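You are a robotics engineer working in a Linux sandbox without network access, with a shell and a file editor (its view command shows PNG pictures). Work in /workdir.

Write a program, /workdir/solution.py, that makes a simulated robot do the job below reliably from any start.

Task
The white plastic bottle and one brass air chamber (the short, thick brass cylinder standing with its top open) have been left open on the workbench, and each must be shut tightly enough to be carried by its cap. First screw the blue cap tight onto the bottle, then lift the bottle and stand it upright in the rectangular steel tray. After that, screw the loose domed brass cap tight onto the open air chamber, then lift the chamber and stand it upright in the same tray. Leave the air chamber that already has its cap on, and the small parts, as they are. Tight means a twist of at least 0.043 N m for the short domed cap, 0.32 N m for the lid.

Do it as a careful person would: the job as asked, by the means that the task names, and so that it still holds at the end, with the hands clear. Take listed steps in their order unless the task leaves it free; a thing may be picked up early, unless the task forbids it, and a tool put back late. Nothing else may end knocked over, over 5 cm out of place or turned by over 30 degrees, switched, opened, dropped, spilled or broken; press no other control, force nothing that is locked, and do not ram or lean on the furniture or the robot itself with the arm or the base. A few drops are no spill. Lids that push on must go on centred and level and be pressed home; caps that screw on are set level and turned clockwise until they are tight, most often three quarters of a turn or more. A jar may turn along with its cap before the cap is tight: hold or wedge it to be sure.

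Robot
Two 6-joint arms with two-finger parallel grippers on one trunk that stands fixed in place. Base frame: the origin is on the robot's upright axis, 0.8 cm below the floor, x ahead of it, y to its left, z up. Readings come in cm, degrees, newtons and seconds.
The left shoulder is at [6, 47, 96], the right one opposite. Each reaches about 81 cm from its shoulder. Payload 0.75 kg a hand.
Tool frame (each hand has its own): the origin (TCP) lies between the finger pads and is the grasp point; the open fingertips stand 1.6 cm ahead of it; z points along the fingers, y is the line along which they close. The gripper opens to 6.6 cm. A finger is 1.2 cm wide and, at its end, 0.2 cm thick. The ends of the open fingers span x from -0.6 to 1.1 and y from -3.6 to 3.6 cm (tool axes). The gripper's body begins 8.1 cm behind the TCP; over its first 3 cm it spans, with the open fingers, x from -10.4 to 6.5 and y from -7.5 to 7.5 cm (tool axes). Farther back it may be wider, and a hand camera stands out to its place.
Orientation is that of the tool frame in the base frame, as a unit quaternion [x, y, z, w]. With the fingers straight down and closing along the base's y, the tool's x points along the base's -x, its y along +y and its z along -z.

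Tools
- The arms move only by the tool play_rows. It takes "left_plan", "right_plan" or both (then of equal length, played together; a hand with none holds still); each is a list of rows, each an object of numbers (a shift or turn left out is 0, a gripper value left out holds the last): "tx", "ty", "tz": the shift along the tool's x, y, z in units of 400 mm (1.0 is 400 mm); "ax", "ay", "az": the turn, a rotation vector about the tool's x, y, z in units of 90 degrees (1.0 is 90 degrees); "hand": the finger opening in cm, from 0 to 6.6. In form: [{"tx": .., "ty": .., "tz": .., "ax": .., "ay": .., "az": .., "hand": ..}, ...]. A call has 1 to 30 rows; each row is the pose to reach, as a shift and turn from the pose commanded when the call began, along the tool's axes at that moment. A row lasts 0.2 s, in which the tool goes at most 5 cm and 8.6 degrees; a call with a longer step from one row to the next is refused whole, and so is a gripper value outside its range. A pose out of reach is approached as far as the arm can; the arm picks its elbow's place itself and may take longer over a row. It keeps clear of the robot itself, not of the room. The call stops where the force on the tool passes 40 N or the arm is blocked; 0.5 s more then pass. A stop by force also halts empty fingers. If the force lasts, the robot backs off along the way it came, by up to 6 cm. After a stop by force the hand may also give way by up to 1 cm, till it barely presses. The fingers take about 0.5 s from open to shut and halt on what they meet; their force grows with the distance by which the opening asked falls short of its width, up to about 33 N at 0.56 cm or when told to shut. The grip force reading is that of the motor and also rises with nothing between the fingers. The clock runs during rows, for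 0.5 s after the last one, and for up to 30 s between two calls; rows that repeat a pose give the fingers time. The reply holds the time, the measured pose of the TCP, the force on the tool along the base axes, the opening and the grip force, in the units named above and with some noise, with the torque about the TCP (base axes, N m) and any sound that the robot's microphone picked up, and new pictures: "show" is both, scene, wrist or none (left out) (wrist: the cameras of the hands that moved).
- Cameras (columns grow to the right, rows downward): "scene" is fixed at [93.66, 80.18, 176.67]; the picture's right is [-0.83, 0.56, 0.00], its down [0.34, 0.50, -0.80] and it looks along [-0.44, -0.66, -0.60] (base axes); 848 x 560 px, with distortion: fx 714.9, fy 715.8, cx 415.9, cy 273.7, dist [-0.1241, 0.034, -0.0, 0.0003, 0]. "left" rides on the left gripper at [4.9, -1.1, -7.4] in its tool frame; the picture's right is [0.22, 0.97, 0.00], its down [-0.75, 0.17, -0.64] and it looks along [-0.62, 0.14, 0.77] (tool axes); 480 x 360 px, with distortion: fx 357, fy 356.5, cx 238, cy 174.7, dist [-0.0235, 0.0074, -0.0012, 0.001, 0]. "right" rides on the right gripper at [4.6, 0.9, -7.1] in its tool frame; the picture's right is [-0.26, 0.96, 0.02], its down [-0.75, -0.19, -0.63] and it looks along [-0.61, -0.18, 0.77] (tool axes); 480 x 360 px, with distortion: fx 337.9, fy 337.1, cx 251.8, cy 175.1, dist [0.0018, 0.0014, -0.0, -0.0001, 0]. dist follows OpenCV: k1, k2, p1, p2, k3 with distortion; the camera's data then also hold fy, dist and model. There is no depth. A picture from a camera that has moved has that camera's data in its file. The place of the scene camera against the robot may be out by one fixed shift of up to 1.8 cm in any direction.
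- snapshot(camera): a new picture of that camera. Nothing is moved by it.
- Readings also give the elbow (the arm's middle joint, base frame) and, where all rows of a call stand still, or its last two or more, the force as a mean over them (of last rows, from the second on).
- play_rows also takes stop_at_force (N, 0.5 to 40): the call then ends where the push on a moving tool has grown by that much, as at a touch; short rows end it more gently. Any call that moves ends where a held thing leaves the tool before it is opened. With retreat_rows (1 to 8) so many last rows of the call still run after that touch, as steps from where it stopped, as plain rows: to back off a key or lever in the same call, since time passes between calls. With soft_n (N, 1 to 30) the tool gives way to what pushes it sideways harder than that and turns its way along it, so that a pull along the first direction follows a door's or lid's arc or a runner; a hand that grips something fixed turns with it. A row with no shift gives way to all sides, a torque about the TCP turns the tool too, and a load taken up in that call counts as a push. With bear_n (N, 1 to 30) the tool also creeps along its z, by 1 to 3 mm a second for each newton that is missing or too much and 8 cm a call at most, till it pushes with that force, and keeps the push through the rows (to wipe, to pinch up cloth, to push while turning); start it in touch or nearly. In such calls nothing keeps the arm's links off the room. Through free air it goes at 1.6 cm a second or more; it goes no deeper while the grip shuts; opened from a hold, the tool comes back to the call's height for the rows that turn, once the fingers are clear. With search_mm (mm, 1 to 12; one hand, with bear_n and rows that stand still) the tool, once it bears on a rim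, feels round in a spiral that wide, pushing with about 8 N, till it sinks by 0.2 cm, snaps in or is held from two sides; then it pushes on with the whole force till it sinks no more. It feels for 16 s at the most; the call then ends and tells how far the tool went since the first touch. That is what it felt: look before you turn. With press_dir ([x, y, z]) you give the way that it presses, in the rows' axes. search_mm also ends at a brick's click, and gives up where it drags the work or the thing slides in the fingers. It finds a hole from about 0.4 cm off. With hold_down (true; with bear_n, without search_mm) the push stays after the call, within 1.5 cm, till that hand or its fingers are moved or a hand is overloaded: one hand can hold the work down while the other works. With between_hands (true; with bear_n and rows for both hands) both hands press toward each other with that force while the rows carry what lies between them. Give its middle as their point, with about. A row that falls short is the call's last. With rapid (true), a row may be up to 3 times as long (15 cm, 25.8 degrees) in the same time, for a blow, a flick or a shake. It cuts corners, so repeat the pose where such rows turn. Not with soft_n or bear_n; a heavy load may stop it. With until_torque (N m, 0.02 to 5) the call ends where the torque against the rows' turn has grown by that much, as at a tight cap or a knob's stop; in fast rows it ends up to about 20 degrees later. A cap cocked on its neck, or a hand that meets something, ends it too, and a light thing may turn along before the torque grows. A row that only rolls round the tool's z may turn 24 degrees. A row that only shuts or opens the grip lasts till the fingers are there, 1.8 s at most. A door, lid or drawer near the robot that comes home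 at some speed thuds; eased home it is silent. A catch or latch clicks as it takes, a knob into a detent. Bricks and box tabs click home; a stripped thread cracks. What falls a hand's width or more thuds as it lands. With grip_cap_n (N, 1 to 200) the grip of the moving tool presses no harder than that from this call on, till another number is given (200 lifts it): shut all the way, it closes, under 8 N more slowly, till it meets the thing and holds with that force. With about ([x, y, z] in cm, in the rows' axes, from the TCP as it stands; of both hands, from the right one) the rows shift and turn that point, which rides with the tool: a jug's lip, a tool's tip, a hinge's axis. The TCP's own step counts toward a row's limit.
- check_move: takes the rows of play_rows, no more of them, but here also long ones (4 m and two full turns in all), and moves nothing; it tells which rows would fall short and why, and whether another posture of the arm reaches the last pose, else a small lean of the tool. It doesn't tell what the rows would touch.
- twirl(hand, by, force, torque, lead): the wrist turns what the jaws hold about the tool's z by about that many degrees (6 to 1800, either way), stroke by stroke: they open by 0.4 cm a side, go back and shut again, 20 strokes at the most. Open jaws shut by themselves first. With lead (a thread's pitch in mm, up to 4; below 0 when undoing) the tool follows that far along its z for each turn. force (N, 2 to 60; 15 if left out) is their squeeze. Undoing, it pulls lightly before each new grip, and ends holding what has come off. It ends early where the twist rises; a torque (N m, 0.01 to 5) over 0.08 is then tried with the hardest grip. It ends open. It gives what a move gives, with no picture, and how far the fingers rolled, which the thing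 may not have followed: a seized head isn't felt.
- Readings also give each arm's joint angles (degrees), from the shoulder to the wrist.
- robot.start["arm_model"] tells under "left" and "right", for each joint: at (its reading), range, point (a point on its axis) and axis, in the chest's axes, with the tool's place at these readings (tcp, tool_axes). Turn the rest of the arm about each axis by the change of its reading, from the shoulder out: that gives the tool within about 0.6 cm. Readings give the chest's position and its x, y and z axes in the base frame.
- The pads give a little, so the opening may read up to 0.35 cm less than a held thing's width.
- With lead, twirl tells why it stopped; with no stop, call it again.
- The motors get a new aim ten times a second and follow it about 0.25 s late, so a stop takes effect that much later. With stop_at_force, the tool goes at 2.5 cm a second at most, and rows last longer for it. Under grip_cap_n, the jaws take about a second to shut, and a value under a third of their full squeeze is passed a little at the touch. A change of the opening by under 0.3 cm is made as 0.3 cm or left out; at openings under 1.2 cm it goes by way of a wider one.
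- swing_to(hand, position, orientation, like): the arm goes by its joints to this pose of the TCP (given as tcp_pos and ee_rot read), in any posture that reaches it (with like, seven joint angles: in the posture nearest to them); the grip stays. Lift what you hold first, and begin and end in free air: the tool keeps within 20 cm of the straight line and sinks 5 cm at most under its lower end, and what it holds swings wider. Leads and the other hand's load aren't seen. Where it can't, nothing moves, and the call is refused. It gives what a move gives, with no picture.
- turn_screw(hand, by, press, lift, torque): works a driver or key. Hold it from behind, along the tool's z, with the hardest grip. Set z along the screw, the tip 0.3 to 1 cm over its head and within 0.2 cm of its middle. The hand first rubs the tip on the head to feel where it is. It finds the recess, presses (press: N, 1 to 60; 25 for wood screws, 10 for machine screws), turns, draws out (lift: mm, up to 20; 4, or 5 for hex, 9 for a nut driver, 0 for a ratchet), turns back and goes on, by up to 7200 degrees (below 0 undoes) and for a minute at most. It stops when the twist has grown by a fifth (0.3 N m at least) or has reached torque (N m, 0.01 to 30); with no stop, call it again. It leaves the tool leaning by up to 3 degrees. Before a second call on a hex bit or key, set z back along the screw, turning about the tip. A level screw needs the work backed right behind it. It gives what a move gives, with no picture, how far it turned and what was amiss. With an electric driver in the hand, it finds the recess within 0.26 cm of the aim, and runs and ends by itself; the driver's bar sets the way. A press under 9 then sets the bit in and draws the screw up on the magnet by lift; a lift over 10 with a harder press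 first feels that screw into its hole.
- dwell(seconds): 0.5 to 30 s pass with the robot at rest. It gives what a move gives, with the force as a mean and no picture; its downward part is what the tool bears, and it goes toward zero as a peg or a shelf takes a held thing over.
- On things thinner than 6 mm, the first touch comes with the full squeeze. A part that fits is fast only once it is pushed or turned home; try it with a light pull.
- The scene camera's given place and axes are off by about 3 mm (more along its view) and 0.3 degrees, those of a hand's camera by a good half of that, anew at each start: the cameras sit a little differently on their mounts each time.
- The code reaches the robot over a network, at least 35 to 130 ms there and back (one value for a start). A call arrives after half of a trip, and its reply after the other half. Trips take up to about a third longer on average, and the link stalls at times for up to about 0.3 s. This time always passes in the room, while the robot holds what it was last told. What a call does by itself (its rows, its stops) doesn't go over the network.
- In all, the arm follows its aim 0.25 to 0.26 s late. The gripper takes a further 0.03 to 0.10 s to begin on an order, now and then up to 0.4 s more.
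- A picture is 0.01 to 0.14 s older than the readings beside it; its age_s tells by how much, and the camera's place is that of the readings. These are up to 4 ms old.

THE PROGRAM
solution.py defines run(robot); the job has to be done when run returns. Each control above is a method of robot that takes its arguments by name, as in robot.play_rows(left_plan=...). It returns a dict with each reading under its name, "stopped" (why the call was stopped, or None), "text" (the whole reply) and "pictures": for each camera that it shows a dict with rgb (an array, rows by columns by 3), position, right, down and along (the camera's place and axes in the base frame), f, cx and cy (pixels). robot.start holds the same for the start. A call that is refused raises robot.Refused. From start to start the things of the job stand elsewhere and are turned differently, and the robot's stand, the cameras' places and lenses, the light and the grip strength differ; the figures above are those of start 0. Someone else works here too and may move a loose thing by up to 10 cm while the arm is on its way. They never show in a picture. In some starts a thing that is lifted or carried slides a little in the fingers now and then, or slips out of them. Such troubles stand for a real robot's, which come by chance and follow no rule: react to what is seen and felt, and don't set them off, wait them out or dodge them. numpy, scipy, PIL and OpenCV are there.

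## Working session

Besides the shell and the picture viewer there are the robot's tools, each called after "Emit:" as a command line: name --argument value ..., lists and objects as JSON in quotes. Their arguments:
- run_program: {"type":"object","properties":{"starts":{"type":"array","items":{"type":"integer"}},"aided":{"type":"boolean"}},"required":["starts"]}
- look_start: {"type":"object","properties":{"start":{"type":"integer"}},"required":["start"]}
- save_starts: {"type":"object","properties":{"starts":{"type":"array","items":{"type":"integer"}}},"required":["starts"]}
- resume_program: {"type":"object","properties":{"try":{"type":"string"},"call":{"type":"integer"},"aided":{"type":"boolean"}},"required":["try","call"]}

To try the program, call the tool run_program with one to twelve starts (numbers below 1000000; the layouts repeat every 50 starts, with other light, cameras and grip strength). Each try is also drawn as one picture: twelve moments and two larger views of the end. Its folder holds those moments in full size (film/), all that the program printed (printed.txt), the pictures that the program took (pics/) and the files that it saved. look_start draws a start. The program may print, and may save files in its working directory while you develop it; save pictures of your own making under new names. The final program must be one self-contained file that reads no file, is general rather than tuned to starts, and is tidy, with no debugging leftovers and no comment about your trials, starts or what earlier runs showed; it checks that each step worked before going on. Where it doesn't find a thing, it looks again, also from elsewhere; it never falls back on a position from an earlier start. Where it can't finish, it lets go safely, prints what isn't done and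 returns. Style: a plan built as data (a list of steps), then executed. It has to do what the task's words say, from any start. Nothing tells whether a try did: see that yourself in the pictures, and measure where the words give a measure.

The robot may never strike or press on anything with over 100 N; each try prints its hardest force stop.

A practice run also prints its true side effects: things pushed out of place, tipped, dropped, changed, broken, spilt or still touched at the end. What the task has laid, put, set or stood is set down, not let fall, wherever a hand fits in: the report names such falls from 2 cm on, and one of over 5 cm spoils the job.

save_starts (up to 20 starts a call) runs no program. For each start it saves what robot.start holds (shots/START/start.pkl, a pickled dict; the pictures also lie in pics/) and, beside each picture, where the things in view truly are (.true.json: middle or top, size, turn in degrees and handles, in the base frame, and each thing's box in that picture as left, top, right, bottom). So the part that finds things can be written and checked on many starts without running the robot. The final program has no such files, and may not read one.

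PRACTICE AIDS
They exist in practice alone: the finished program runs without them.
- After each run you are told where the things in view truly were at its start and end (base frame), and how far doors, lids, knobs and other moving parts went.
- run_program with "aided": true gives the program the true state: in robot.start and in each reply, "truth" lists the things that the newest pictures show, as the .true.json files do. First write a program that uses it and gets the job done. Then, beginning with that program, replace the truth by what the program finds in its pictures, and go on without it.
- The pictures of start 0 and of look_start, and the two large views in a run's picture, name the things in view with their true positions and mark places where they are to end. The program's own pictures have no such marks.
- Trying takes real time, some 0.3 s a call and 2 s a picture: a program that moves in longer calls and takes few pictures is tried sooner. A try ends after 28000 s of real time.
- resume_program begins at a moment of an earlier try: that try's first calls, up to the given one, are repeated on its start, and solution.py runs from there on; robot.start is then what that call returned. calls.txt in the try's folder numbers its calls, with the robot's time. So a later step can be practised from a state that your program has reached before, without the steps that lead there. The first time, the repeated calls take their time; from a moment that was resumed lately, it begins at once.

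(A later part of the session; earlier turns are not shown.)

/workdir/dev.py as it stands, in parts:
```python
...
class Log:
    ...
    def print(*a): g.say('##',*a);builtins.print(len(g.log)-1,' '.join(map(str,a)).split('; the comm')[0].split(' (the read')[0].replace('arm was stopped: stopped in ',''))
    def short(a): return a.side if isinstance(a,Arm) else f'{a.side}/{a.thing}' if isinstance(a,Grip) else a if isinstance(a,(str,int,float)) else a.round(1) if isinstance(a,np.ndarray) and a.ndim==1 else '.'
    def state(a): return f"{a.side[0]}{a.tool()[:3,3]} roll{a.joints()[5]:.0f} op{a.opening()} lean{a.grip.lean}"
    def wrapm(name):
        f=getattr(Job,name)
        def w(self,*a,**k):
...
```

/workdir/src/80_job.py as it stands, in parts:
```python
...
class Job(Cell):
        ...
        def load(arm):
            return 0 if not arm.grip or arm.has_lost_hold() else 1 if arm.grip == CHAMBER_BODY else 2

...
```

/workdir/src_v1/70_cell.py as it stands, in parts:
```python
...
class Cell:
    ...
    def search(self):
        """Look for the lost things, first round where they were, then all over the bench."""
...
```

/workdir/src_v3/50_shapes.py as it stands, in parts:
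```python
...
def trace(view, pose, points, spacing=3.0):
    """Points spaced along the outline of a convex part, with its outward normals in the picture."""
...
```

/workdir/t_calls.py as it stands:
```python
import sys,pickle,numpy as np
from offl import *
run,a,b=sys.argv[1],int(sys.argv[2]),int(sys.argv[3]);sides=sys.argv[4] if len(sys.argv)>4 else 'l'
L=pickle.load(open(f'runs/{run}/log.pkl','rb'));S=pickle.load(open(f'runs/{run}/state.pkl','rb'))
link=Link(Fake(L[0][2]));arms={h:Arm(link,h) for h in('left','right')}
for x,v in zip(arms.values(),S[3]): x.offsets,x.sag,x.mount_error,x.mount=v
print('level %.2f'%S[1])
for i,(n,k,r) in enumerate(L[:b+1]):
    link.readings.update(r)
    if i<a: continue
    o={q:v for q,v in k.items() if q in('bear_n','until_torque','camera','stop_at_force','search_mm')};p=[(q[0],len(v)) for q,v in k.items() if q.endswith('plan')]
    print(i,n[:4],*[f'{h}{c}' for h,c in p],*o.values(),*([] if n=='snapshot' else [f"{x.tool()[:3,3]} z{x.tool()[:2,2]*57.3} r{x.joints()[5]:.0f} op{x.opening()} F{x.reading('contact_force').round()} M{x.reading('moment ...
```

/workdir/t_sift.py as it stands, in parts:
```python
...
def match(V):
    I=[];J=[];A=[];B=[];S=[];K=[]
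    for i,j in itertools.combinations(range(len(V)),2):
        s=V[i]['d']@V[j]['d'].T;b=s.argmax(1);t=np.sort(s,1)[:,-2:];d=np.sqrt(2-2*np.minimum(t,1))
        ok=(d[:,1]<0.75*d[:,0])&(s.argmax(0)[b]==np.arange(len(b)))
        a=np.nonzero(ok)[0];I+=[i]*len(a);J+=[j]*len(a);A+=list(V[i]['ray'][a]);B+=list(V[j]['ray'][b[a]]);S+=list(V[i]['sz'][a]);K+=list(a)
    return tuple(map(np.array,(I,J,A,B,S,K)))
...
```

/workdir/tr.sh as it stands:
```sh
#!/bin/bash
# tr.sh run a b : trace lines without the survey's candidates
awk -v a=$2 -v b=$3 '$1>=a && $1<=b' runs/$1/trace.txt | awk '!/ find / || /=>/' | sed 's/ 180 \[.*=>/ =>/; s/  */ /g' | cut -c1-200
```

```bash
cd /workdir && cat src/50_shapes.py && cat > t_ev.py <<'E'
import re,glob,numpy as np,sys,collections
R=collections.defaultdict(list)
for f in sorted(glob.glob('runs/*/trace.txt')):
    if int(f[5:8])<26: continue
    c=[]
    for l in open(f):
        m=re.match(r'(\d+) +find ([a-z ]+) (\d+) (.*)',l)
        if not m: continue
        head=m[4].split('=>')[0]
        c+=[(int(m[3]),*map(float,x)) for x in re.findall(r'\[ *(\S+) +(\S+) *\] (\S+) (\S+)',head)]
        if '=>' in l:
            t=re.search(r'true \[(\S+), (\S+), \S+\] (\S+)',l)
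            if t:
                x,y,tilt=map(float,t.groups());ok=[k for k in c if np.hypot(k[1]-x,k[2]-y)<(1.5 if tilt<45 else 3.5) and abs(k[0]-tilt)<45];no=[k for k in c if np.hypot(k[1]-x,k[2]-y)>3.5];st=[k for k in c if k not in ok+no]
                b=lambda z:max(z,key=lambda k:k[4]) if z else (0,0,0,0,0)
                R[m[2]].append((b(no)[4]/max(b(ok)[4],1),f[5:-10],m[1],'true %.2f %.0f'%b(ok)[3:],'false %d %.0f %.0f %.2f %.0f'%b(no),'stance %d %.2f %.0f'%(b(st)[0],*b(st)[3:])))
            c=[]
for k,v in R.items():
    print(k,len(v))
    for r in sorted(v,reverse=True)[:10 if 'dome' in k else 4]: print('  %.2f'%r[0],*r[1:])
E
python t_ev.py
```

```text
# ---------------------------------------------------------------- the things' shapes, and fitting them to pictures

ROUND = np.linspace(0, 2 * np.pi, 48, endpoint=False) + 0.01


def ring(radius, height, half=(0.0, 0.0)):
    """A level circle; with `half`, a rectangle of these half sides with round corners."""
    out = np.c_[np.cos(ROUND), np.sin(ROUND)]
    return np.c_[radius * out + np.sign(out) * half, np.full(len(out), height)]


class Shape:
    """A thing standing on its foot: convex parts as (radius, height) profiles, and rims with their polarity."""

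    def __init__(self, name, profiles, rims=(), half=(0.0, 0.0), sure=0.5):
        self.name, self.profiles, self.half = name, profiles, np.array(half)
        self.sure = sure  # the share of its outline that must be seen for it to count as found
        self.parts = [np.concatenate([ring(r, h, half) for r, h in profile]) for profile in profiles]
        self.rims = [(ring(r, h, half), polarity) for r, h, polarity in rims]
        self.radius, self.height = np.concatenate(profiles).max(0)
        rings = np.concatenate(self.parts).reshape(-1, len(ROUND), 3)
        surface = np.linspace(rings, np.roll(rings, 1, axis=1), 16).reshape(-1, 3)
        self.cloud = surface[np.unique(np.round(surface / 1.2), axis=0, return_index=True)[1]]

    def gap(self, pose, points):
        """How far points lie outside the shape's bounding prism."""
        local = np.abs(carry(inverse(pose), points) - self.height / 2 * UP)
        return np.maximum(np.linalg.norm(np.maximum(local[..., :2] - self.half, 0), axis=-1) - self.radius,
                          local[..., 2] - self.height / 2)

    def middle(self, pose):
        return carry(pose, self.height / 2 * UP)

    def underside(self, pose):
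        """The point under the middle that is as low as the shape's lowest."""
        return np.r_[self.middle(pose)[:2], carry(pose, np.concatenate(self.parts))[:, 2].min()]

    def reversed(self, pose):
        return pose @ shift(z=self.height) @ turn(x=180)

    def stance(self, heading, tip):
        """The pose in which it rests on the origin, tipped toward a heading by 0, 90 or 180 degrees."""
        rise = self.radius if tip == 90 else self.height / 2
        return shift(z=rise) @ turn(z=heading) @ turn(y=tip) @ shift(z=-self.height / 2)


BOTTLE = Shape("bottle", [[(2.8, 0), (3.1, 0.25), (3.2, 0.7), (3.2, 11.0), (3.0, 12.1), (1.4, 14.6)],
                          [(1.6, 14.9), (1.6, 15.15)], [(1.35, 15.15), (1.35, 16.8)]], [(1.2, 16.8, 1)], sure=0.55)
LID = Shape("blue cap", [[(1.6, 0), (1.6, 1.5), (1.52, 1.6)]], [(1.52, 1.6, -1), (1.42, 0, 1)])
CHAMBER = Shape("air chamber", [[(1.58, 0), (1.58, 0.3)], [(1.5, 0.4), (1.5, 4.2)]],
                [(1.5, 4.2, -1), (1.25, 4.2, 1), (1.52, 0, 0)])
DOME = Shape("domed cap", [[(1.26, 0), (1.26, 0.65)],
                           [(1.35, 0.65), (1.35, 3.1), (1.26, 3.5), (1.0, 3.77), (0.45, 3.96)]],
             [(1.11, 0, 1)], sure=0.45)
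TRAY = Shape("tray", [[(0.7, 0), (1.4, 2.2)]], [(1.35, 2.2, 0)], half=(7.1, 4.35))
SHUT_BOTTLE = Shape("capped bottle", BOTTLE.profiles[:2] + [np.add(LID.profiles[0], (0, 15.6))], [(1.52, 17.2, -1)])
SHUT_CHAMBER = Shape("capped air chamber", CHAMBER.profiles + [np.add(DOME.profiles[1], (0, 3.6))], sure=0.45)


class Fit(NamedTuple):
    pose: np.ndarray
    support: float   # the share of the visible outline that lies on an edge
    evidence: float  # how many more points of it do than chance would give


def trace(view, pose, points, spacing=3.0):
    """Points spaced along the outline of a convex part, with its outward normals in the picture."""
    pixels = view.project(carry(pose, points))
    loop = cv2.convexHull(pixels.astype(np.float32), returnPoints=False)[:, 0]
    loop = np.r_[loop, loop[0]]
    sides = np.diff(pixels[loop], axis=0)
    along = np.r_[0, np.cumsum(np.linalg.norm(sides, axis=1))]
    stations = np.linspace(0, along[-1], int(np.clip(along[-1] / spacing, 16, 150)), endpoint=False)
    outline = np.stack([np.interp(stations, along, column) for column in points[loop].T], 1)
    return outline, unit(sides[np.searchsorted(along[1:-1], stations)])[:, ::-1] * [1, -1]


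def hidden_by(view, solid, pixels, border):
    """Which of these pixels lie within the picture of a convex solid."""
    corners = cv2.convexHull(view.project(solid).astype(np.float32))[:, 0]
    outward = unit(np.roll(corners, -1, axis=0) - corners)[:, ::-1] * [1, -1]
    return (pixels @ outward.T - (corners * outward).sum(1)).max(1) < border


def outline(shape, pose, view, mask):
    """The shape's edges that face the camera and lie in the mask: points, normals in the picture, polarities."""
    eye, pieces, nearer = carry(inverse(pose), view.pose[:3, 3]), [], []
    rims = [(rim, 0 if is_lying(pose) else polarity, False) for rim, polarity in shape.rims
            if (eye[2] > rim[0, 2] + 1 if rim[0, 2] else eye[2] < -1)]
    parts = [(part, 0, True) for part in sorted(shape.parts, key=lambda part: abs(part[:, 2].mean() - eye[2]))]
    for points, polarity, solid in rims + parts:
        edge, normals = trace(view, pose, points)
        pixels = view.project(carry(pose, edge))
        seen = np.ones(len(edge), bool) if mask is None else sample(mask, pixels[None], cv2.INTER_NEAREST)[0] > 0
        for part in nearer:
            seen &= ~hidden_by(view, part, pixels, 1.5)
        pieces.append((edge[seen], normals[seen], np.full(seen.sum(), polarity)))
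        if solid:
            nearer.append(carry(pose, points))
    return [np.concatenate(column) for column in zip(*pieces)]


def unobstructed(view, point, others):
    """The view's mask without the other things that are nearer than this point."""
    mask, eye = view.clear.copy(), view.pose[:3, 3]
    for shape, pose in others:
        if np.linalg.norm(shape.middle(pose) - eye) < np.linalg.norm(point - eye):
            for part in shape.parts:
                view.cover(mask, carry(pose, part), 3)
    return mask


def find_edges(shape, pose, view, mask, doubt):
    """Seek the shape's edges within `doubt` cm of where they should be: points, normals, edges, strengths."""
    points, normals, polarity = outline(shape, pose, view, mask)
    if len(points) < 8:
        return None
    distance = np.linalg.norm(carry(pose, points.mean(0)) - view.pose[:3, 3])
    reach = np.clip(max(doubt, 0.075) * view.lens[0, 0] / distance, 2.5, 25)
    return view, points, normals, *view.seek_edges(view.project(carry(pose, points)), normals, polarity, reach), reach


def edge_misses(pose, view, points, normals, edges):
    return ((view.project(carry(pose, points)) - edges) * normals).sum(1)


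def fit_shape(shape, guess, views, spread, doubts, others):
    """Fit a shape to the pictures' edges, which are sought within each of the `doubts` in turn."""
    middle = shape.middle(guess)

    def posed(x):
        return shift(*middle) @ screw(x) @ shift(*-middle) @ guess

    def misses(x):
        pose = posed(x)
        return np.concatenate([edge_misses(pose, *seen) * np.minimum(strength / 2.5, 1) / reach
                               for *seen, strength, reach in found])

    x, masks = np.zeros(6), [unobstructed(view, middle, others) for view in views]
    for doubt in doubts:
        found = [each for seen in zip(views, masks) if (each := find_edges(shape, posed(x), *seen, doubt))]
        if not found:
            return Fit(guess, 0.0, -np.inf)
        x = robust_fit(misses, x, np.maximum(spread, 1e-4), 0.3, rounds=4)
    hits = np.concatenate([(np.abs(edge_misses(posed(x), *seen)) < 0.48 * reach) & (strength > 1.5)
                           for *seen, strength, reach in found])
    busy = np.concatenate([view.seek_edges(edges + 3 * reach * normals, normals, 0, reach)[1] > 2.0
                           for view, _, normals, edges, _, reach in found])
    return Fit(posed(x), hits.sum() / (len(hits) + 10), hits.sum() - 0.3 * (len(hits) + busy.sum()))


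bottle 56
  0.09 037_start12 121 true 0.85 597 false 90 59 -48 0.53 54 stance 0 0.00 0
  0.08 036_start176 312 true 0.82 493 false 90 76 40 0.54 37 stance 0 0.00 0
  0.07 034_start176 123 true 0.84 511 false 90 75 40 0.53 34 stance 180 0.44 15
  0.06 036_start176 378 true 0.80 489 false 90 75 40 0.52 30 stance 180 0.38 -34
tray 94
  0.34 034_start62 52 true 0.60 266 false 0 48 -34 0.41 90 stance 0 0.00 0
  0.26 028_start62 125 true 0.74 481 false 0 48 -34 0.44 123 stance 0 0.00 0
  0.25 041_start10 354 true 0.59 173 false 0 63 43 0.54 43 stance 0 0.00 0
  0.25 041_start10 554 true 0.57 137 false 0 63 43 0.52 34 stance 0 0.00 0
air chamber 70
  0.77 041_start10 498 true 0.52 88 false 90 72 20 0.58 68 stance 180 0.60 127
  0.77 041_start10 442 true 0.52 86 false 90 72 20 0.57 66 stance 180 0.60 125
  0.70 041_start10 354 true 0.52 88 false 90 72 20 0.57 62 stance 180 0.59 123
  0.68 041_start10 298 true 0.51 81 false 90 72 20 0.54 55 stance 180 0.58 114
blue cap 56
  0.22 034_start120 182 true 0.92 152 false 90 70 5 0.55 34 stance 180 0.51 25
  0.22 036_start176 241 true 0.85 141 false 90 66 22 0.61 31 stance 180 0.46 21
  0.20 041_start7 130 true 0.85 237 false 0 72 12 0.64 48 stance 180 0.46 34
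  0.19 036_start176 312 true 0.89 158 false 90 76 -10 0.57 30 stance 180 0.47 22
domed cap 90
  55.00 036_start12 354 true 0.00 0 false 180 54 -42 0.61 55 stance 0 0.00 0
  51.00 037_start12 410 true 0.00 0 false 180 54 -42 0.60 51 stance 0 0.00 0
  50.00 037_start9 355 true 0.00 0 false 0 73 -9 0.58 50 stance 0 0.00 0
  49.00 037_start9 443 true 0.00 0 false 180 58 -42 0.53 49 stance 0 0.00 0
  48.00 041_start9 251 true 0.00 0 false 0 74 -8 0.60 48 stance 0 0.00 0
  48.00 041_start7 534 true 0.00 0 false 90 67 15 0.54 48 stance 0 0.00 0
  47.00 036_start12 480 true 0.00 0 false 180 54 -42 0.59 47 stance 0 0.00 0
  46.00 038_start9 454 true 0.00 0 false 90 73 -8 0.56 46 stance 0 0.00 0
  46.00 037_start9 531 true 0.00 0 false 180 58 -42 0.52 46 stance 0 0.00 0
  45.00 041_start9 451 true 0.00 0 false 90 74 -8 0.56 45 stance 0 0.00 0
capped bottle 38
  0.10 037_start176 330 true 0.84 291 false 90 75 40 0.53 29 stance 0 0.00 0
  0.10 041_start10 554 true 0.76 410 false 90 62 8 0.52 40 stance 180 0.40 -12
  0.09 041_start9 251 true 0.68 350 false 0 63 -44 0.49 31 stance 0 0.00 0
  0.08 041_start9 451 true 0.72 397 false 0 63 -44 0.49 31 stance 0 0.00 0
capped air chamber 21
  29.00 036_start12 354 true 0.00 0 false 90 57 -6 0.55 29 stance 0 0.00 0
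  12.00 037_start9 355 true 0.00 0 false 0 63 41 0.46 12 stance 0 0.00 0
  10.00 037_start9 443 true 0.00 0 false 0 73 -9 0.43 10 stance 0 0.00 0
  9.00 037_start9 493 true 0.00 0 false 90 69 8 0.48 9 stance 0 0.00 0
```

```bash
cd /workdir && sed -i 's/    for r in sorted(v,reverse=True)\[:10 if .dome. in k else 4\]/    for r in sorted([r for r in v if r[0]<5 and "041_start10" not in r[1] or "capped a" in k and r[0]<5],reverse=True)[:14 if "dome" in k or "capped a" in k else 4 if "air" in k else 0]/' t_ev.py && python t_ev.py; grep "find capped air\|find domed" runs/041_start10/trace.txt | sed -n 2,7p | cut -c1-150; grep "find capped air" runs/036_start12/trace.txt runs/041_start7/trace.txt | grep " 90 \[" | cut -c1-150;  sed -n 1,94p src/30_camera.py
```

```text
bottle 56
tray 94
air chamber 70
  0.39 034_start176 123 true 0.67 127 false 90 77 -10 0.57 50 stance 180 0.72 121
  0.31 027_start30 211 true 0.84 212 false 90 54 -34 0.53 65 stance 180 0.81 154
  0.29 036_start176 127 true 0.74 146 false 90 70 38 0.55 42 stance 180 0.73 113
  0.28 034_start176 187 true 0.71 145 false 90 70 39 0.54 40 stance 180 0.68 110
blue cap 56
domed cap 90
  1.35 041_start9 321 true 0.66 37 false 0 73 -8 0.59 50 stance 180 0.37 -2
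  1.09 036_start176 378 true 0.66 53 false 180 66 22 0.59 58 stance 0 0.00 0
  0.89 036_start176 241 true 0.68 53 false 180 66 22 0.55 47 stance 0 0.00 0
  0.86 028_start34 52 true 0.63 49 false 0 50 21 0.66 42 stance 0 0.00 0
  0.75 037_start176 52 true 0.65 52 false 0 66 22 0.64 39 stance 0 0.00 0
  0.73 037_start12 121 true 0.72 78 false 180 54 -42 0.61 57 stance 0 0.00 0
  0.72 036_start176 127 true 0.64 54 false 180 66 22 0.53 39 stance 90 0.46 17
  0.71 036_start176 52 true 0.62 48 false 0 66 22 0.62 34 stance 0 0.00 0
  0.70 036_start176 312 true 0.66 50 false 0 66 22 0.68 35 stance 0 0.00 0
  0.63 026_start2 52 true 0.71 57 false 0 45 24 0.50 36 stance 0 0.00 0
  0.62 026_start27 122 true 0.70 66 false 180 62 -37 0.56 41 stance 0 0.00 0
  0.60 041_start7 609 true 0.65 101 false 90 69 4 0.63 61 stance 0 0.00 0
  0.59 037_start176 330 true 0.67 74 false 0 69 17 0.67 44 stance 90 0.46 24
  0.58 036_start120 246 true 0.73 85 false 0 48 -1 0.66 49 stance 0 0.00 0
capped bottle 38
capped air chamber 21
  0.90 041_start7 534 true 0.80 70 false 90 69 4 0.64 63 stance 180 0.40 9
  0.22 041_start9 251 true 0.60 112 false 90 61 -7 0.55 25 stance 0 0.00 0
  0.18 041_start7 744 true 0.78 248 false 90 69 4 0.58 44 stance 180 0.43 38
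  0.16 037_start7 352 true 0.84 273 false 90 69 4 0.57 44 stance 180 0.41 14
  0.15 041_start10 298 true 0.76 234 false 90 64 9 0.58 36 stance 0 0.00 0
  0.15 036_start12 480 true 0.79 213 false 90 56 -7 0.56 31 stance 180 0.40 14
  0.14 038_start7 328 true 0.84 274 false 90 69 4 0.57 38 stance 180 0.43 28
  0.11 037_start12 410 true 0.82 245 false 90 56 -7 0.54 28 stance 180 0.45 34
  0.11 038_start9 404 true 0.80 198 false 90 74 -10 0.53 22 stance 180 0.40 14
  0.10 041_start9 451 true 0.85 224 false 180 65 -43 0.45 23 stance 0 0.00 0
  0.09 038_start9 504 true 0.81 199 false 90 74 -10 0.52 18 stance 180 0.37 4
  0.07 041_start9 321 true 0.64 147 false 90 74 -10 0.50 11 stance 0 0.00 0
  0.05 039_start9 60 true 0.83 217 false 90 61 -7 0.52 11 stance 180 0.36 3
  -0.02 038_start9 454 true 0.77 177 false 90 74 -10 0.45 -4 stance 180 0.36 -2
298   find capped air chamber 0 [38.2 10.1] 0.76 234 [66.4 39.1] 0.49 11
298   find capped air chamber 90 [63.6  8.6] 0.58 36 [70.  -6.5] 0.54 29
298   find capped air chamber 180 [66.  38.6] 0.44 1 [68.9 39.9] 0.41 -0 => [38.2 10.1] 0 | true [37.4, 10.3, 89.1] 0
298   find domed cap 0 [61.3  8.4] 0.52 26 [71.1 17.5] 0.36 -1
298   find domed cap 90 [61.6  8.4] 0.55 51 [70.9 19.6] 0.52 33
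298   find domed cap 180 [71.  18.7] 0.43 11 [75.1  4.6] 0.45 -0
runs/036_start12/trace.txt:354   find capped air chamber 90 [56.6 -5.9] 0.55 29 [56.6 -6. ] 0.53 19
runs/036_start12/trace.txt:392   find capped air chamber 90 [39.1  3.4] 0.62 181 [56.5 -6.7] 0.55 34
runs/036_start12/trace.txt:480   find capped air chamber 90 [56.5 -6.7] 0.56 31 [65.5 13.1] 0.48 19
runs/041_start7/trace.txt:460   find capped air chamber 90 [36.1  5.2] 0.62 151 [37.   8.1] 0.47 68
runs/041_start7/trace.txt:534   find capped air chamber 90 [68.9  4. ] 0.64 63 [68.7  4.4] 0.58 43
runs/041_start7/trace.txt:609   find capped air chamber 90 [31.9  3.6] 0.65 101 [68.9  4. ] 0.63 61
runs/041_start7/trace.txt:672   find capped air chamber 90 [33.   2.6] 0.65 122 [33.1  2.5] 0.44 21
runs/041_start7/trace.txt:744   find capped air chamber 90 [68.9  4. ] 0.58 44 [68.8  4.4] 0.58 43
# ---------------------------------------------------------------- pictures

FINE = np.float32(120)  # steps to the unit, in maps that are stored as whole numbers
FULL_OPEN = 6.6
# A finger in the tool frame, y counted from its pad: its three visible edges, and a hull round it.
FINGER_EDGES = np.array([[(0.904, 0.097, 1.594), (1.618, 1.542, -1.856)],
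                         [(0.65, -0.05, 1.448), (0.18, -0.055, 1.439)],
                         [(-0.043, -0.05, 1.392), (-1.576, 0.367, -2.924)]])
FINGER_HULL = np.array([(0.92, 0.1, 1.62), (0.92, -0.05, 1.55), (-0.1, -0.06, 1.45),
                        (2.0, 2.3, -3.7), (-2.9, 0.72, -6.6), (-2.5, 2.8, -6.0), (0.0, 3.0, -5.5)])
FINGER_MIDDLE = np.array([0.0, -0.06, 0.0])


def finger_points(points, opening):
    """The points of one finger, placed on both fingers."""
    return np.array([(points + [0, opening / 2, 0]) * [1, side, 1] + FINGER_MIDDLE for side in (1, -1)])


def camera_pose(picture):
    pose = shift(*picture["position"])
    pose[:3, :3] = Rotation.from_matrix(np.column_stack([picture[k] for k in ("right", "down", "along")])).as_matrix()
    return pose


def sample(image, pixels, method=cv2.INTER_LINEAR):
    return cv2.remap(image, np.clip(pixels, -99, 9999).astype(np.float32), None, method)


class View:
    """A hand camera's picture, with the place that the camera truly had."""

    def __init__(self, arm, picture):
        self.arm, self.joints, self.opening = arm, arm.joints(), arm.opening()
        self.read = camera_pose(picture) @ inverse(arm.mount)
        self.lens = np.array([[picture["f"], 0, picture["cx"]],
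                              [0, picture.get("fy", picture["f"]), picture["cy"]], [0, 0, 1]])
        self.distortion = np.array(picture.get("dist", np.zeros(5)), float)
        self.set_image(np.asarray(picture["rgb"]))
        self.place()
        self.mask_fingers()

    def set_image(self, rgb):
        self.rgb, smooth = rgb, cv2.GaussianBlur(rgb.astype(np.float32), (0, 0), 0.8)
        self.slopes = [cv2.Sobel(smooth, -1, *order, scale=FINE / 8).astype(np.int16) for order in ((1, 0), (0, 1))]

    def place(self, play=np.eye(4)):
        self.tool = self.arm.correction(self.joints) @ self.read @ play
        self.pose = self.tool @ screw(self.arm.mount_error) @ self.arm.mount

    def mask_fingers(self):
        self.clear = np.zeros(self.rgb.shape[:2], np.uint8)
        self.clear[3:-3, 3:-3] = 1
        for finger in finger_points(FINGER_HULL, self.opening):
            self.cover(self.clear, carry(self.tool, finger), 5)

    def cover(self, mask, points, border):
        """Blank out in a mask the convex hull of those of these points that lie ahead of the camera."""
        ahead = points[(points - self.pose[:3, 3]) @ self.pose[:3, 2] > 1.0]
        if len(ahead):
            hull = cv2.convexHull(np.clip(self.project(ahead), -9999, 9999).round().astype(np.int32))
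            cv2.fillConvexPoly(mask, hull, 0)
            cv2.polylines(mask, [hull], True, 0, 2 * border)

    def project(self, points):
        local = (points - self.pose[:3, 3]) @ self.pose[:3, :3]
        depth = np.maximum(local[..., 2], 1e-3)
        x, y = local[..., 0] / depth, local[..., 1] / depth
        k1, k2, p1, p2 = self.distortion[:4]
        r2 = np.minimum(x * x + y * y, 1.0)
        gain = 1 + k1 * r2 + k2 * r2 * r2 + 2 * np.clip(p1 * y + p2 * x, -0.01, 0.01)
        return np.stack([self.lens[0, 0] * (x * gain + p2 * r2) + self.lens[0, 2],
                         self.lens[1, 1] * (y * gain + p1 * r2) + self.lens[1, 2]], -1)

    def rays(self, pixels):
        """Unit vectors through these pixels, in the camera's axes."""
        flat = cv2.undistortPoints(np.reshape(pixels, (-1, 1, 2)).astype(float), self.lens, self.distortion)[:, 0]
        return unit(np.c_[flat, np.ones(len(flat))])

    def seek_edges(self, pixels, normals, polarity, reach):
        """The best edge along each normal, and its strength. Polarity 1: brighter outside, 0: either way."""
        steps = np.arange(-np.ceil(reach) - 0.5, np.ceil(reach) + 0.6, 0.5)
        probes = pixels[:, None] + normals[:, None] * steps[:, None]
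        gx, gy = (sample(slope, probes, cv2.INTER_CUBIC) / FINE for slope in self.slopes)
        nx, ny = normals.T[:, :, None, None]
        across, along = gx * nx + gy * ny, gx * ny - gy * nx
        strength = np.sqrt((across ** 2).mean(2)) - 0.7 * np.sqrt((along ** 2).mean(2))
        strength = np.where(across.mean(2) * np.reshape(polarity, (-1, 1)) < 0, 0.0, np.maximum(strength, 0.0))
        before, middle, after = strength[:, :-2], strength[:, 1:-1], strength[:, 2:]
        peaks = middle * (middle >= before) * (middle >= after)
        best = np.arange(len(pixels)), (np.sqrt(peaks) * np.exp(-0.5 * (steps[1:-1] / reach) ** 2)).argmax(1)
        fine = 0.25 * (after - before)[best] / np.maximum((2 * middle - before - after)[best], 1e-6)
        return pixels + normals * (steps[1:-1][best[1]] + np.clip(fine, -0.25, 0.25))[:, None], peaks[best]
```

```bash
cd /workdir && ./tr.sh 041_start9 180 275 | grep -v find | cut -c1-170; ./tr.sh 041_start7 405 640 | grep -v "find [td]\|find capped b" | cut -c1-170
```

```text
180 take left/dome -> l[41.79 27.2 90.04] roll0 op2.55 lean0.0 t297
182 see domed cap 0.80 [41.73 27.19 89.39] moved [-0.09 -0.04 0.09] tilt 0.5 | true [42.2, 27.0, 91.2] -93.0 0
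182 lift left -> l[41.87 27.19 91.96] roll0 op2.55 lean0.0 t298
187 see domed cap 0.79 [47.4 24.36 93.66] moved [-0.04 0.04 -0. ] tilt 1.5 | true [47.6, 24.2, 95.4] 57.0 0
193 set_on . -> l[47.56 24.31 94.08] roll-150 op2.52 lean0.0 t316
195 see air chamber 0.84 [47.44 24.72 87.32] moved [ 0.03 0.17 -0.08] tilt 1.6 | true [47.8, 24.5, 89.4] -119.0 0
195 start_thread . -> l[47.41 24.18 93.85] roll149 op2.52 lean0.0 t328
198 see capped air chamber 0.43 [47.43 24.7 87.2 ] moved [-0.11 -0.05 -0.06] tilt 0.8 | true [47.8, 24.5, 89.4] -119.0 0
198 ## the capped air chamber is not seen where it should be
200 leave -> t339
251 survey -> t397
254 see capped air chamber 0.57 [47.43 24.38 87.36] moved [ 0.01 -0.14 0.05] tilt 0.4 | true [47.8, 24.5, 89.4] -119.0 0
258 see capped air chamber 0.60 [47.44 24.07 87.93] moved [ 0.01 -0.31 0.57] tilt 0.7 | true [47.8, 24.5, 89.4] -119.0 0
260 take left/chamber -> l[47.38 24.09 94.66] roll-89 op2.55 lean0.0 t439
262 see capped air chamber 0.60 [47.39 24.34 88.1 ] moved [ 0.14 0.16 -0.91] tilt 2.9 | true [47.8, 24.5, 89.4] -119.0 0
262 ## the capped air chamber slid in the fingers
263 see capped air chamber 0.57 [47.39 24.33 88.16] moved [ 0.01 -0.01 0.06] tilt 3.3 | true [47.8, 24.5, 89.4] -119.0 0
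264 carry_over left [47.3 24.1 87.3] -> l[47.33 24.14 96.9 ] roll-89 op2.55 lean0.0 t442
266 set_down left -> l[47.42 24.14 95.69] roll-89 op2.55 lean0.0 t445
268 let_go left -> t450
270 leave -> t454
405 see capped air chamber 0.86 [37.99 10.2 93.23] moved [0. 0.01 0.07] tilt 2.8 | true [37.5, 10.3, 95.2] 82.0 1
407 let_go left -> t674
407 ## injected
409 leave -> t678
460 see capped air chamber 0.68 [37.19 8.54 89.27] moved [-0.07 -0.24 -0.03] tilt 89.7
460 see capped air chamber 0.43 [34.79 1.58 89.12] moved [-0.09 -0.03 -0.17] tilt 89.3 => [36. 5.] 90 | true [36.1, 6.5, 89.3] 90
460 survey -> t736
464 see capped air chamber 0.85 [37.09 8.56 89.46] moved [-0.1 0.01 0.2 ] tilt 89.4 | true [36.1, 6.5, 89.3] 161.0 90
466 see capped air chamber 0.72 [37.1 8.59 89.37] moved [ 0.01 0.04 -0.1 ] tilt 88.6 | true [36.1, 6.5, 89.3] 161.0 90
468 take left/chamber -> r[35.98 5.05 90. ] roll148 op2.97 lean-40 t781
471 see capped air chamber 0.59 [37.13 8.83 90.53] moved [-0.06 0.11 -0.32] tilt 85.6 | true [36.2, 6.7, 90.8] 159.0 89
471 lift right -> r[36.06 5.2 91.54] roll151 op2.97 lean-40 t784
476 carry_over right [ 32. -42.5 87.7] -> r[ 31.85 -43.25 93.37] roll-138 op2.97 lean50 t804
477 see capped air chamber 0.66 [ 31.73 -42.32 89.33] moved [-0. -0.01 -0.24] tilt 2.8 | true [30.9, -42.7, 91.5] -64.0 2
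479 set_down right -> r[ 31.85 -43.25 91.8 ] roll-140 op2.97 lean50 t807
481 let_go right -> t811
534 find capped air chamber => [ 31.7 -42.5] 0 | true [30.9, -42.7, 89.9] 0
534 survey -> t880
537 see capped air chamber 0.76 [ 31.73 -42.56 87.91] moved [ 0.08 -0.03 0.09] tilt 0.3 | true [30.9, -42.7, 89.9] -65.0 0
540 see capped air chamber 0.73 [ 31.65 -42.58 88. ] moved [-0.08 -0.02 0.09] tilt 0.7 | true [30.9, -42.7, 89.9] -65.0 0
542 take right/chamber -> r[ 31.48 -42.59 92.04] roll1 op2.97 lean15 t920
544 see capped air chamber 0.60 [ 31.66 -42.54 89.96] moved [ 0.03 -0.02 -0.04] tilt 2.6 | true [30.9, -42.7, 91.9] -64.0 1
544 lift right -> r[ 31.41 -42.57 94.03] roll0 op2.97 lean15 t921
546 carry_over right [32. 4. 87.7] -> r[31.81 4.03 93.71] roll1 op2.53 lean15 t933
547 see capped air chamber 0.89 [30.32 1.13 88.83] moved [-1.58 -3.08 -0.8 ] tilt 42.2 | true [30.5, 2.3, 90.3] -40.0 46
549 set_down right -> r[31.94 4.33 93.46] roll1 op2.53 lean15 t936
551 let_go right -> t940
555 see capped air chamber 0.27 [31.27 3.8 87.58] moved [-0.34 0.07 -0.1 ] tilt 0.4 | true [30.7, 2.2, 89.3] -30.0 90
555 ## the capped air chamber is not seen where it should be
557 leave -> t956
609 see capped air chamber 0.68 [30.09 0.42 89.26] moved [ 0.05 0.07 -0.04] tilt 89.4
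609 see capped air chamber 0.47 [33.57 6.94 89.22] moved [-0.26 0.05 -0.08] tilt 89.6 => [32. 3.7] 89 | true [30.7, 2.2, 89.3] 90
609 survey -> t1015
612 see capped air chamber 0.84 [30.3 0.31 89.41] moved [ 0.21 -0.11 0.14] tilt 89.1 | true [30.7, 2.2, 89.3] -30.0 90
615 see capped air chamber 0.74 [30.25 0.28 89.21] moved [-0.06 -0.03 -0.19] tilt 88.0 | true [30.7, 2.2, 89.3] -30.0 90
617 take left/chamber -> l[32.01 3.49 89.83] roll-78 op2.97 lean-40 t1059
618 ! stopped in row 4 (left hand): the held thing left the tool; the commanded pose is now the measured one
618 ## the left arm was stopped: stopped in row 4 (left hand): the held thing left the tool; the commanded pose is now the measured one
619 let_go left -> t1064
621 leave -> t1068
```

```bash
cd /workdir && ./tr.sh 041_start9 165 179 | grep -v find | cut -c1-170; python t_calls.py 041_start9 186 198 l air,sho | cut -c1-230; ./tr.sh 041_start9 271 398 | grep -v "find [t]\|find capped b" | cut -c1-170
```

```text
169 see air chamber 0.84 [47.4 24.55 87.41] moved [0.03 0.05 0.08] tilt 1.5 | true [47.7, 24.4, 89.4] -105.0 0
173 see domed cap 0.79 [41.78 27.26 87.27] moved [-0.11 0.06 0.08] tilt 0.2 | true [42.2, 27.1, 89.3] -92.0 0
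175 see domed cap 0.82 [41.76 27.27 87.37] moved [-0.02 0.01 0.1 ] tilt 0.2 | true [42.2, 27.1, 89.3] -92.0 0
level 87.26
186 snap left ('air cha', [47.7, 24.4, 89.4], -105.0, 0) ('short d', [47.6, 24.2, 95.4], 57.0, 0)
187 snap left ('air cha', [47.7, 24.4, 89.4], -105.0, 0) ('short d', [47.6, 24.2, 95.4], 57.0, 0)
188 play l6 [47.5  24.63 94.49] z[-0.01  0.01] r-149 op2.55 F[ 3. -3.  6.] M[ 0.16  0.22 -0.03] ('air cha', [47.7, 24.4, 89.4], -105.0, 0) ('short d', [47.8, 24.5, 93.7], 58.0, 0)
189 play l1 [47.46 24.66 94.35] z[-0.06 -0.09] r-150 op2.55 F[ 0. -0.  3.] M[0.06 0.05 0.  ] ('air cha', [47.8, 24.5, 89.4], -105.0, 0) ('short d', [47.8, 24.5, 93.6], 58.0, 1)
190 play l1 [47.37 24.57 94.45] z[-0.17 -0.03] r-149 op2.55 F[-18.  11.  -5.] M[-0.07 -0.33 -0.03] ('air cha', [47.8, 24.4, 89.4], -105.0, 0) ('short d', [47.7, 24.4, 93.7], 57.0, 1)
191 play l1 [47.36 24.5  94.49] z[-0.11  0.07] r-149 op2.55 F[-12.   7.  -2.] M[ 0.22  0.21 -0.08] ('air cha', [47.8, 24.4, 89.4], -105.0, 0) ('short d', [47.7, 24.3, 93.7], 57.0, 1)
192 play l2 [47.46 24.39 94.32] z[ 0.29 -0.15] r-150 op2.55 F[ 5. -2.  6.] M[0.16 0.19 0.  ] ('air cha', [47.8, 24.4, 89.4], -105.0, 0) ('short d', [47.8, 24.2, 93.6], 58.0, 2)
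193 play l5 4 [47.56 24.31 94.08] z[ 0.54 -0.42] r-150 op2.52 F[ 6. -4. 10.] M[-0.05  0.04  0.02] ('air cha', [47.8, 24.4, 89.4], -105.0, 0) ('short d', [47.8, 24.1, 93.5], 56.0, 0)
194 play l30 4 0.15 [47.41 24.18 93.85] z[ 0.62 -0.08] r149 op2.52 F[ 2. -3. 10.] M[0.19 0.33 0.08] ('air cha', [47.8, 24.5, 89.4], -119.0, 0) ('short d', [47.7, 23.9, 93.5], 117.0, 0)
195 snap left ('air cha', [47.8, 24.5, 89.4], -119.0, 0) ('short d', [47.7, 23.9, 93.5], 116.0, 0)
196 play l2 [47.42 24.15 93.86] z[ 0.73 -0.19] r149 op5.11 F[ 7. -3.  3.] M[ 0.27  0.22 -0.04] ('air cha', [47.8, 24.5, 89.4], -119.0, 0) ('short d', [47.7, 23.9, 93.5], 116.0, 0)
197 play l15 [47.34 24.23 93.26] z[0.05 0.11] r-149 op5.11 F[-4.  3.  1.] M[-0.19 -0.27 -0.01] ('air cha', [47.8, 24.5, 89.4], -119.0, 0) ('short d', [47.7, 23.9, 93.5], 116.0, 0)
198 snap left ('air cha', [47.8, 24.5, 89.4], -119.0, 0) ('short d', [47.7, 23.9, 93.5], 116.0, 0)
321 find capped air chamber => [47.5 24.6] 0 | true [47.8, 24.5, 89.4] 0
321 find domed cap => [46.6 34.1] 0 | true [46.9, 34.0, 89.3] 0
321 find air chamber => [47.5 24.6] 0 | true [47.8, 24.5, 89.4] 0
321 survey -> t512
325 see air chamber 0.84 [47.47 24.64 87.4 ] moved [-0. 0.06 0.1 ] tilt 1.6 | true [47.8, 24.5, 89.4] -119.0 0
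329 see domed cap 0.79 [46.42 34.22 87.32] moved [-0.14 0.08 0.11] tilt 0.1 | true [46.9, 34.0, 89.3] 110.0 0
331 see domed cap 0.74 [46.35 34.23 87.39] moved [-0.07 0.01 0.07] tilt 0.3 | true [46.9, 34.0, 89.3] 110.0 0
333 take left/dome -> l[46.4 34.2 89.9] roll1 op2.55 lean0.0 t566
335 see domed cap 0.79 [46.22 34.2 89.06] moved [-0.01 -0.07 -0.03] tilt 0.2 | true [46.7, 34.0, 90.9] 110.0 0
335 lift left -> l[46.31 34.24 91.6 ] roll1 op2.55 lean0.0 t568
340 see domed cap 0.83 [47.52 24.56 93.71] moved [-0.01 0.04 0.06] tilt 0.6 | true [47.7, 24.4, 95.5] -107.0 0
347 set_on . -> l[47.61 24.41 94.12] roll-149 op2.52 lean0.0 t587
349 see air chamber 0.86 [47.86 24.32 87.42] moved [ 0.39 -0.33 0.02] tilt 0.7 | true [48.1, 24.1, 89.4] -132.0 2
349 start_thread . -> l[47.79 24.36 93.96] roll149 op2.52 lean0.0 t593
352 see capped air chamber 0.75 [47.93 24.22 87.54] moved [ 0.06 -0.14 0.29] tilt 0.6 | true [48.2, 24.1, 89.4] -132.0 0
354 regrip left/chamber -> l[48.05 24.3 94.17] roll-150 op2.52 lean0.0 t601
358 see capped air chamber 0.73 [48.56 23.9 87.48] moved [-0.03 0.01 0.22] tilt 0.7 | true [48.9, 23.7, 89.4] -156.0 0
361 regrip left/chamber -> l[48.67 23.83 94.21] roll-149 op2.55 lean0.0 t617
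365 see capped air chamber 0.82 [49.29 23.53 87.77] moved [ 0.23 -0.06 0.51] tilt 0.1 | true [49.5, 23.4, 89.4] -177.0 0
368 regrip left/chamber -> l[49.26 23.47 94.5 ] roll-149 op2.52 lean0.0 t632
372 see capped air chamber 0.81 [49.85 23.14 87.68] moved [-0.02 -0.05 0.42] tilt 0.2 | true [50.1, 23.0, 89.4] 162.0 0
374 regrip left/chamber -> l[49.84 23.14 94.24] roll-150 op2.52 lean0.0 t646
378 see capped air chamber 0.80 [50.27 22.77 87.62] moved [-0.03 -0.01 0.36] tilt 0.4 | true [50.5, 22.6, 89.4] 147.0 0
382 regrip left/chamber -> l[50.39 22.81 94.27] roll-149 op2.59 lean0.0 t662
386 see capped air chamber 0.82 [50.87 22.62 87.53] moved [-0.02 -0. 0.27] tilt 0.5 | true [51.1, 22.4, 89.4] 117.0 0
390 regrip left/chamber -> l[50.89 22.64 94.23] roll-149 op2.55 lean0.0 t679
392 see capped air chamber 0.76 [50.84 22.67 88.76] moved [-0. 0.02 -0.21] tilt 1.5 | true [51.2, 22.5, 90.8] 117.0 1
392 lift left -> l[50.92 22.64 95.67] roll-149 op2.55 lean0.0 t680
393 carry_over left [38. 10. 87.3] -> l[38.09 9.95 96.22] roll-90 op2.55 lean0.0 t686
394 see capped air chamber 0.79 [38.12 9.99 89.59] moved [-0.02 -0.05 0.28] tilt 1.8 | true [38.4, 9.9, 91.4] 37.0 1
395 carry_over left [38. 10. 87.3] 5.5 -> l[38.02 10.1 99.2 ] roll-89 op2.55 lean0.0 t687
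396 see capped air chamber 0.81 [38.03 10.1 92.59] moved [ 0.07 -0.02 0.03] tilt 1.7 | true [38.3, 10.0, 94.4] 36.0 1
398 let_go left -> t691
398 ## injected
```

```bash
cd /workdir && cat > t_seat.py <<'E'
import pickle,glob,numpy as np,sys
np.set_printoptions(precision=2,suppress=True,sign=' ',floatmode='fixed')
A,B='air chamber','short domed cap'
for f in sorted(glob.glob('runs/*/log.pkl')):
    if int(f[5:8])<int(sys.argv[1]): continue
    L=pickle.load(open(f,'rb'))
    for i,(n,k,r) in enumerate(L):
        if k.get('bear_n')==4 and k.get('until_torque')==.15:
            T={t['name']:t for t in L[i-1][2].get('truth') or []};P=[np.array(L[j][2]['left_tcp_pos']) for j in range(i-3,i+1) if 'left_tcp_pos' in L[j][2]]
            u=P[0][:2]-(6,47);d=np.linalg.norm(u);u/=d;M=np.array([[*u,0],[-u[1],u[0],0],[0,0,1]])
            off=lambda j:(lambda T:M@np.subtract(T[B]['centre'],T[A]['centre']) if A in T and B in T else None)({t['name']:t for t in L[j][2].get('truth') or []})
            print(f[5:-8].ljust(15),'r%.0f'%d,*[M@(b-a) for a,b in zip(P,P[1:])],'true',off(i-3)[:2] if off(i-3) is not None else None,off(i-1),off(i))
E
python t_seat.py 27; grep -n "def set_on" -A26 src_v2/80_job.py
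```

```text
027_start28     r51 [ 0.12 -0.06 -0.02] [ 0.14 -0.08 -0.15] [ 0.00  0.06 -0.20] true [-0.07  0.08] [ 0.00  0.00  4.10] [ 0.00  0.00  4.00]
027_start29     r48 [ 0.05  0.02 -0.23] [ 0.01 -0.01  0.00] [ 0.05  0.07 -0.12] true [-0.08 -0.06] [ 0.00  0.00  4.10] [ 0.00  0.00  4.00]
027_start30     r32 [ 0.02  0.16 -0.11] [ 0.02  0.00  0.00] [ 0.08  0.03 -0.10] true [-0.08 -0.06] [ 0.00  0.00  4.10] [ 0.00  0.00  4.00]
027_start31     r52 [ 0.08 -0.19 -0.24] [ 0.07 -0.04 -0.01] [ 0.25  0.05 -0.22] true [ 0.00  0.00] [ 0.00  0.00  4.00] [ 0.00  0.00  4.00]
027_start32     r47 [-0.05  0.03 -0.26] [ 0.04 -0.01 -0.01] [-0.11  0.07 -0.14] true [-0.05  0.09] [ 0.09  0.05  4.10] [ 0.00  0.00  4.00]
027_start33     r52 [ 0.08  0.07 -0.24] [ 0.00  0.00 -0.01] [ 0.10  0.10 -0.32] true [-0.07 -0.07] [ 0.00  0.00  4.00] [ 0.00  0.00  4.00]
028_start3      r46 [ 0.05 -0.02 -0.17] [ 0.05  0.00 -0.02] [ 0.08  0.02 -0.20] true [ 0.04 -0.09] [-0.05 -0.13  4.10] [ 0.00  0.00  4.00]
028_start34     r50 [-0.03 -0.01 -0.12] [ 0.27 -0.02 -0.09] [ 0.07  0.05 -0.13] true [ 0.00  0.00] [ 0.00  0.00  4.00] [-0.09 -0.05  4.00]
028_start55     r46 [ 0.09  0.09 -0.14] [ 0.00  0.00  0.00] [ 0.07 -0.02 -0.12] true [ 0.00  0.00] [ 0.00  0.00  4.10] [ 0.00  0.00  4.00]
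028_start58     r50 [ 0.00 -0.02 -0.26] [ 0.01  0.01 -0.01] [ 0.21  0.36 -0.09] true [ 0.00  0.00] [ 0.00  0.00  4.10] [ 0.00  0.00  4.00]
028_start59     r48 [ 0.10 -0.01 -0.18] [ 0.06 -0.05 -0.03] [ 0.35  0.03 -0.17] true [ 0.00  0.00] [ 0.00  0.00  4.10] [ 0.00  0.00  4.00]
034_start120    r52 [ 0.01  0.10 -0.15] [ 0.01  0.01 -0.01] [ 0.12  0.30 -0.09] true [-0.07  0.07] [ 0.00  0.00  4.10] [ 0.00  0.00  4.00]
034_start56     r50 [-0.03  0.02 -0.27] [ 0.00  0.00  0.00] [-0.01  0.11 -0.15] true [-0.06  0.08] [ 0.00  0.00  4.00] [ 0.00  0.00  4.00]
034_start62     r50 [ 0.10  0.06 -0.29] [ 0.20  0.00 -0.06] [ 0.08  0.01 -0.19] true [-0.14 -0.00] [ 0.00  0.00  4.10] [ 0.00  0.00  4.00]
034_start68     r50 [-0.03 -0.03 -0.06] [ 0.13 -0.02 -0.04] [ 0.11  0.03 -0.74] true [ 0.06 -0.08] [ 0.00  0.00  4.10] [ 0.00  0.00  4.00]
036_start12     r45 [ 0.03  0.03 -0.33] [ 0.10 -0.04 -0.03] [ 0.07  0.12 -0.13] true [ 0.00  0.00] [ 0.06 -0.08  4.10] [ 0.00  0.00  4.00]
036_start120    r52 [-0.14  0.02 -0.01] [ 0.11  0.02 -0.04] [ 0.15  0.13 -0.10] true [ 0.14  0.01] [ 0.00  0.00  4.00] [-0.21 -0.09  4.00]
036_start29     r50 [-0.00  0.02 -0.01] [ 0.07  0.02 -0.03] [ 0.24 -0.06 -0.21] true [ 0.00  0.00] [ 0.05 -0.09  4.10] [ 0.00  0.00  4.00]
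036_start500012 r50 [ 0.00  0.03 -0.03] [-0.01  0.01 -0.02] [ 0.19  0.05 -0.15] true [ 0.00  0.00] [ 0.00  0.00  4.10] [-0.06  0.08  4.00]
036_start68     r50 [-0.02 -0.06 -0.19] [ 0.17 -0.01 -0.21] [ 0.04 -0.03 -0.26] true [-0.08 -0.06] [ 0.00  0.00  4.10] [ 0.00  0.00  4.00]
037_start12     r45 [-0.08 -0.10 -0.03] [ 0.01 -0.02 -0.04] [ 0.17 -0.12 -0.21] true [ 0.00  0.00] [ 0.00  0.00  4.10] [ 0.00  0.00  4.00]
037_start176    r50 [ 0.12  0.01 -0.23] [ 0.00 -0.01  0.00] [ 0.08  0.16 -0.44] true [-0.04  0.09] [ 0.00  0.00  4.10] [ 0.00  0.00  4.00]
037_start7      r51 [ 0.04 -0.04 -0.17] [ 0.01 -0.02 -0.01] [ 0.07  0.17 -0.13] true [ 0.08  0.06] [ 0.00  0.00  4.10] [ 0.00  0.00  4.00]
037_start9      r48 [ 0.04 -0.00 -0.28] [ 0.00  0.00  0.00] [ 0.17  0.06 -0.10] true [ 0.00  0.00] [ 0.00  0.00  4.10] [ 0.00  0.00  4.00]
038_start7      r51 [-0.09 -0.00 -0.31] [ 0.02  0.01 -0.03] [ 0.08  0.24 -0.19] true [ 0.08  0.06] [ 0.00  0.00  4.10] [ 0.00  0.00  4.00]
038_start9      r48 [-0.03 -0.01 -0.29] [ 0.13  0.05 -0.03] [-0.04  0.11 -0.16] true [ 0.00  0.00] [ 0.09  0.05  4.10] [ 0.00  0.00  4.00]
041_start10     r51 [ 0.12 -0.07 -0.05] [ 0.02 -0.05 -0.01] [ 0.14 -0.08 -0.13] true [ 0.00  0.00] [ 0.06 -0.08  4.00] [-0.22 -0.05  4.00]
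041_start7      r51 [-0.06  0.12 -0.31] [ 0.04 -0.03 -0.02] [ 0.13  0.11 -0.14] true [ 0.00  0.00] [ 0.09  0.05  4.10] [ 0.00  0.00  4.00]
041_start9      r48 [ 0.15 -0.06 -0.17] [ 0.12 -0.03 -0.24] [-0.07 -0.19 -0.23] true [-0.04 -0.14] [ 0.14 -0.26  4.10] [ 0.20 -0.57  4.10]
041_start9      r48 [ 0.09 -0.04 -0.11] [ 0.15 -0.01 -0.03] [ 0.18  0.04 -0.15] true [ 0.09  0.05] [ 0.00  0.00  4.10] [-0.09 -0.05  4.00]
259:    def set_on(self, thread):
260-        """Set the held cap level on its vessel's mouth, feeling for it where it does not sit down at once."""
261-        arm, cap, vessel = self.left, thread.loose.thing, thread.cap.thing
262-        mouth = carry(self.pose(vessel), self.shapes[vessel].height * UP)
263-        sunk = thread.rests - self.shapes[vessel].height
264-
265-        def goal(height):
266-            tool = arm.toward(mouth, 0, -UNWOUND)
267-            return shift(*mouth + height * UP - (tool @ arm.held)[:3, 3]) @ tool
268-
269-        def sits():
270-            return abs(self.pose(cap)[2, 3] - mouth[2] - sunk) < 0.55
271-
272-        self.travel(arm, goal(2.0))
273-        for _ in range(3):
274-            self.check_hold(arm)
275-            self.confirm(arm, vessel)
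276-            if not self.is_upright(cap):
277-                raise Failed(f"the {self.shapes[cap].name} is tilted in the fingers")
278-            arm.glide(goal(0.3), 0.4)
279-            arm.settle(goal(0.3), (0.06, 0.06, 0.2))
280-            arm.glide(goal(sunk), 0.3)
281-            arm.bear(4)
282-            if not sits():
283-                arm.bear(6, search_mm=5)
284-            if sits():
285-                return
```

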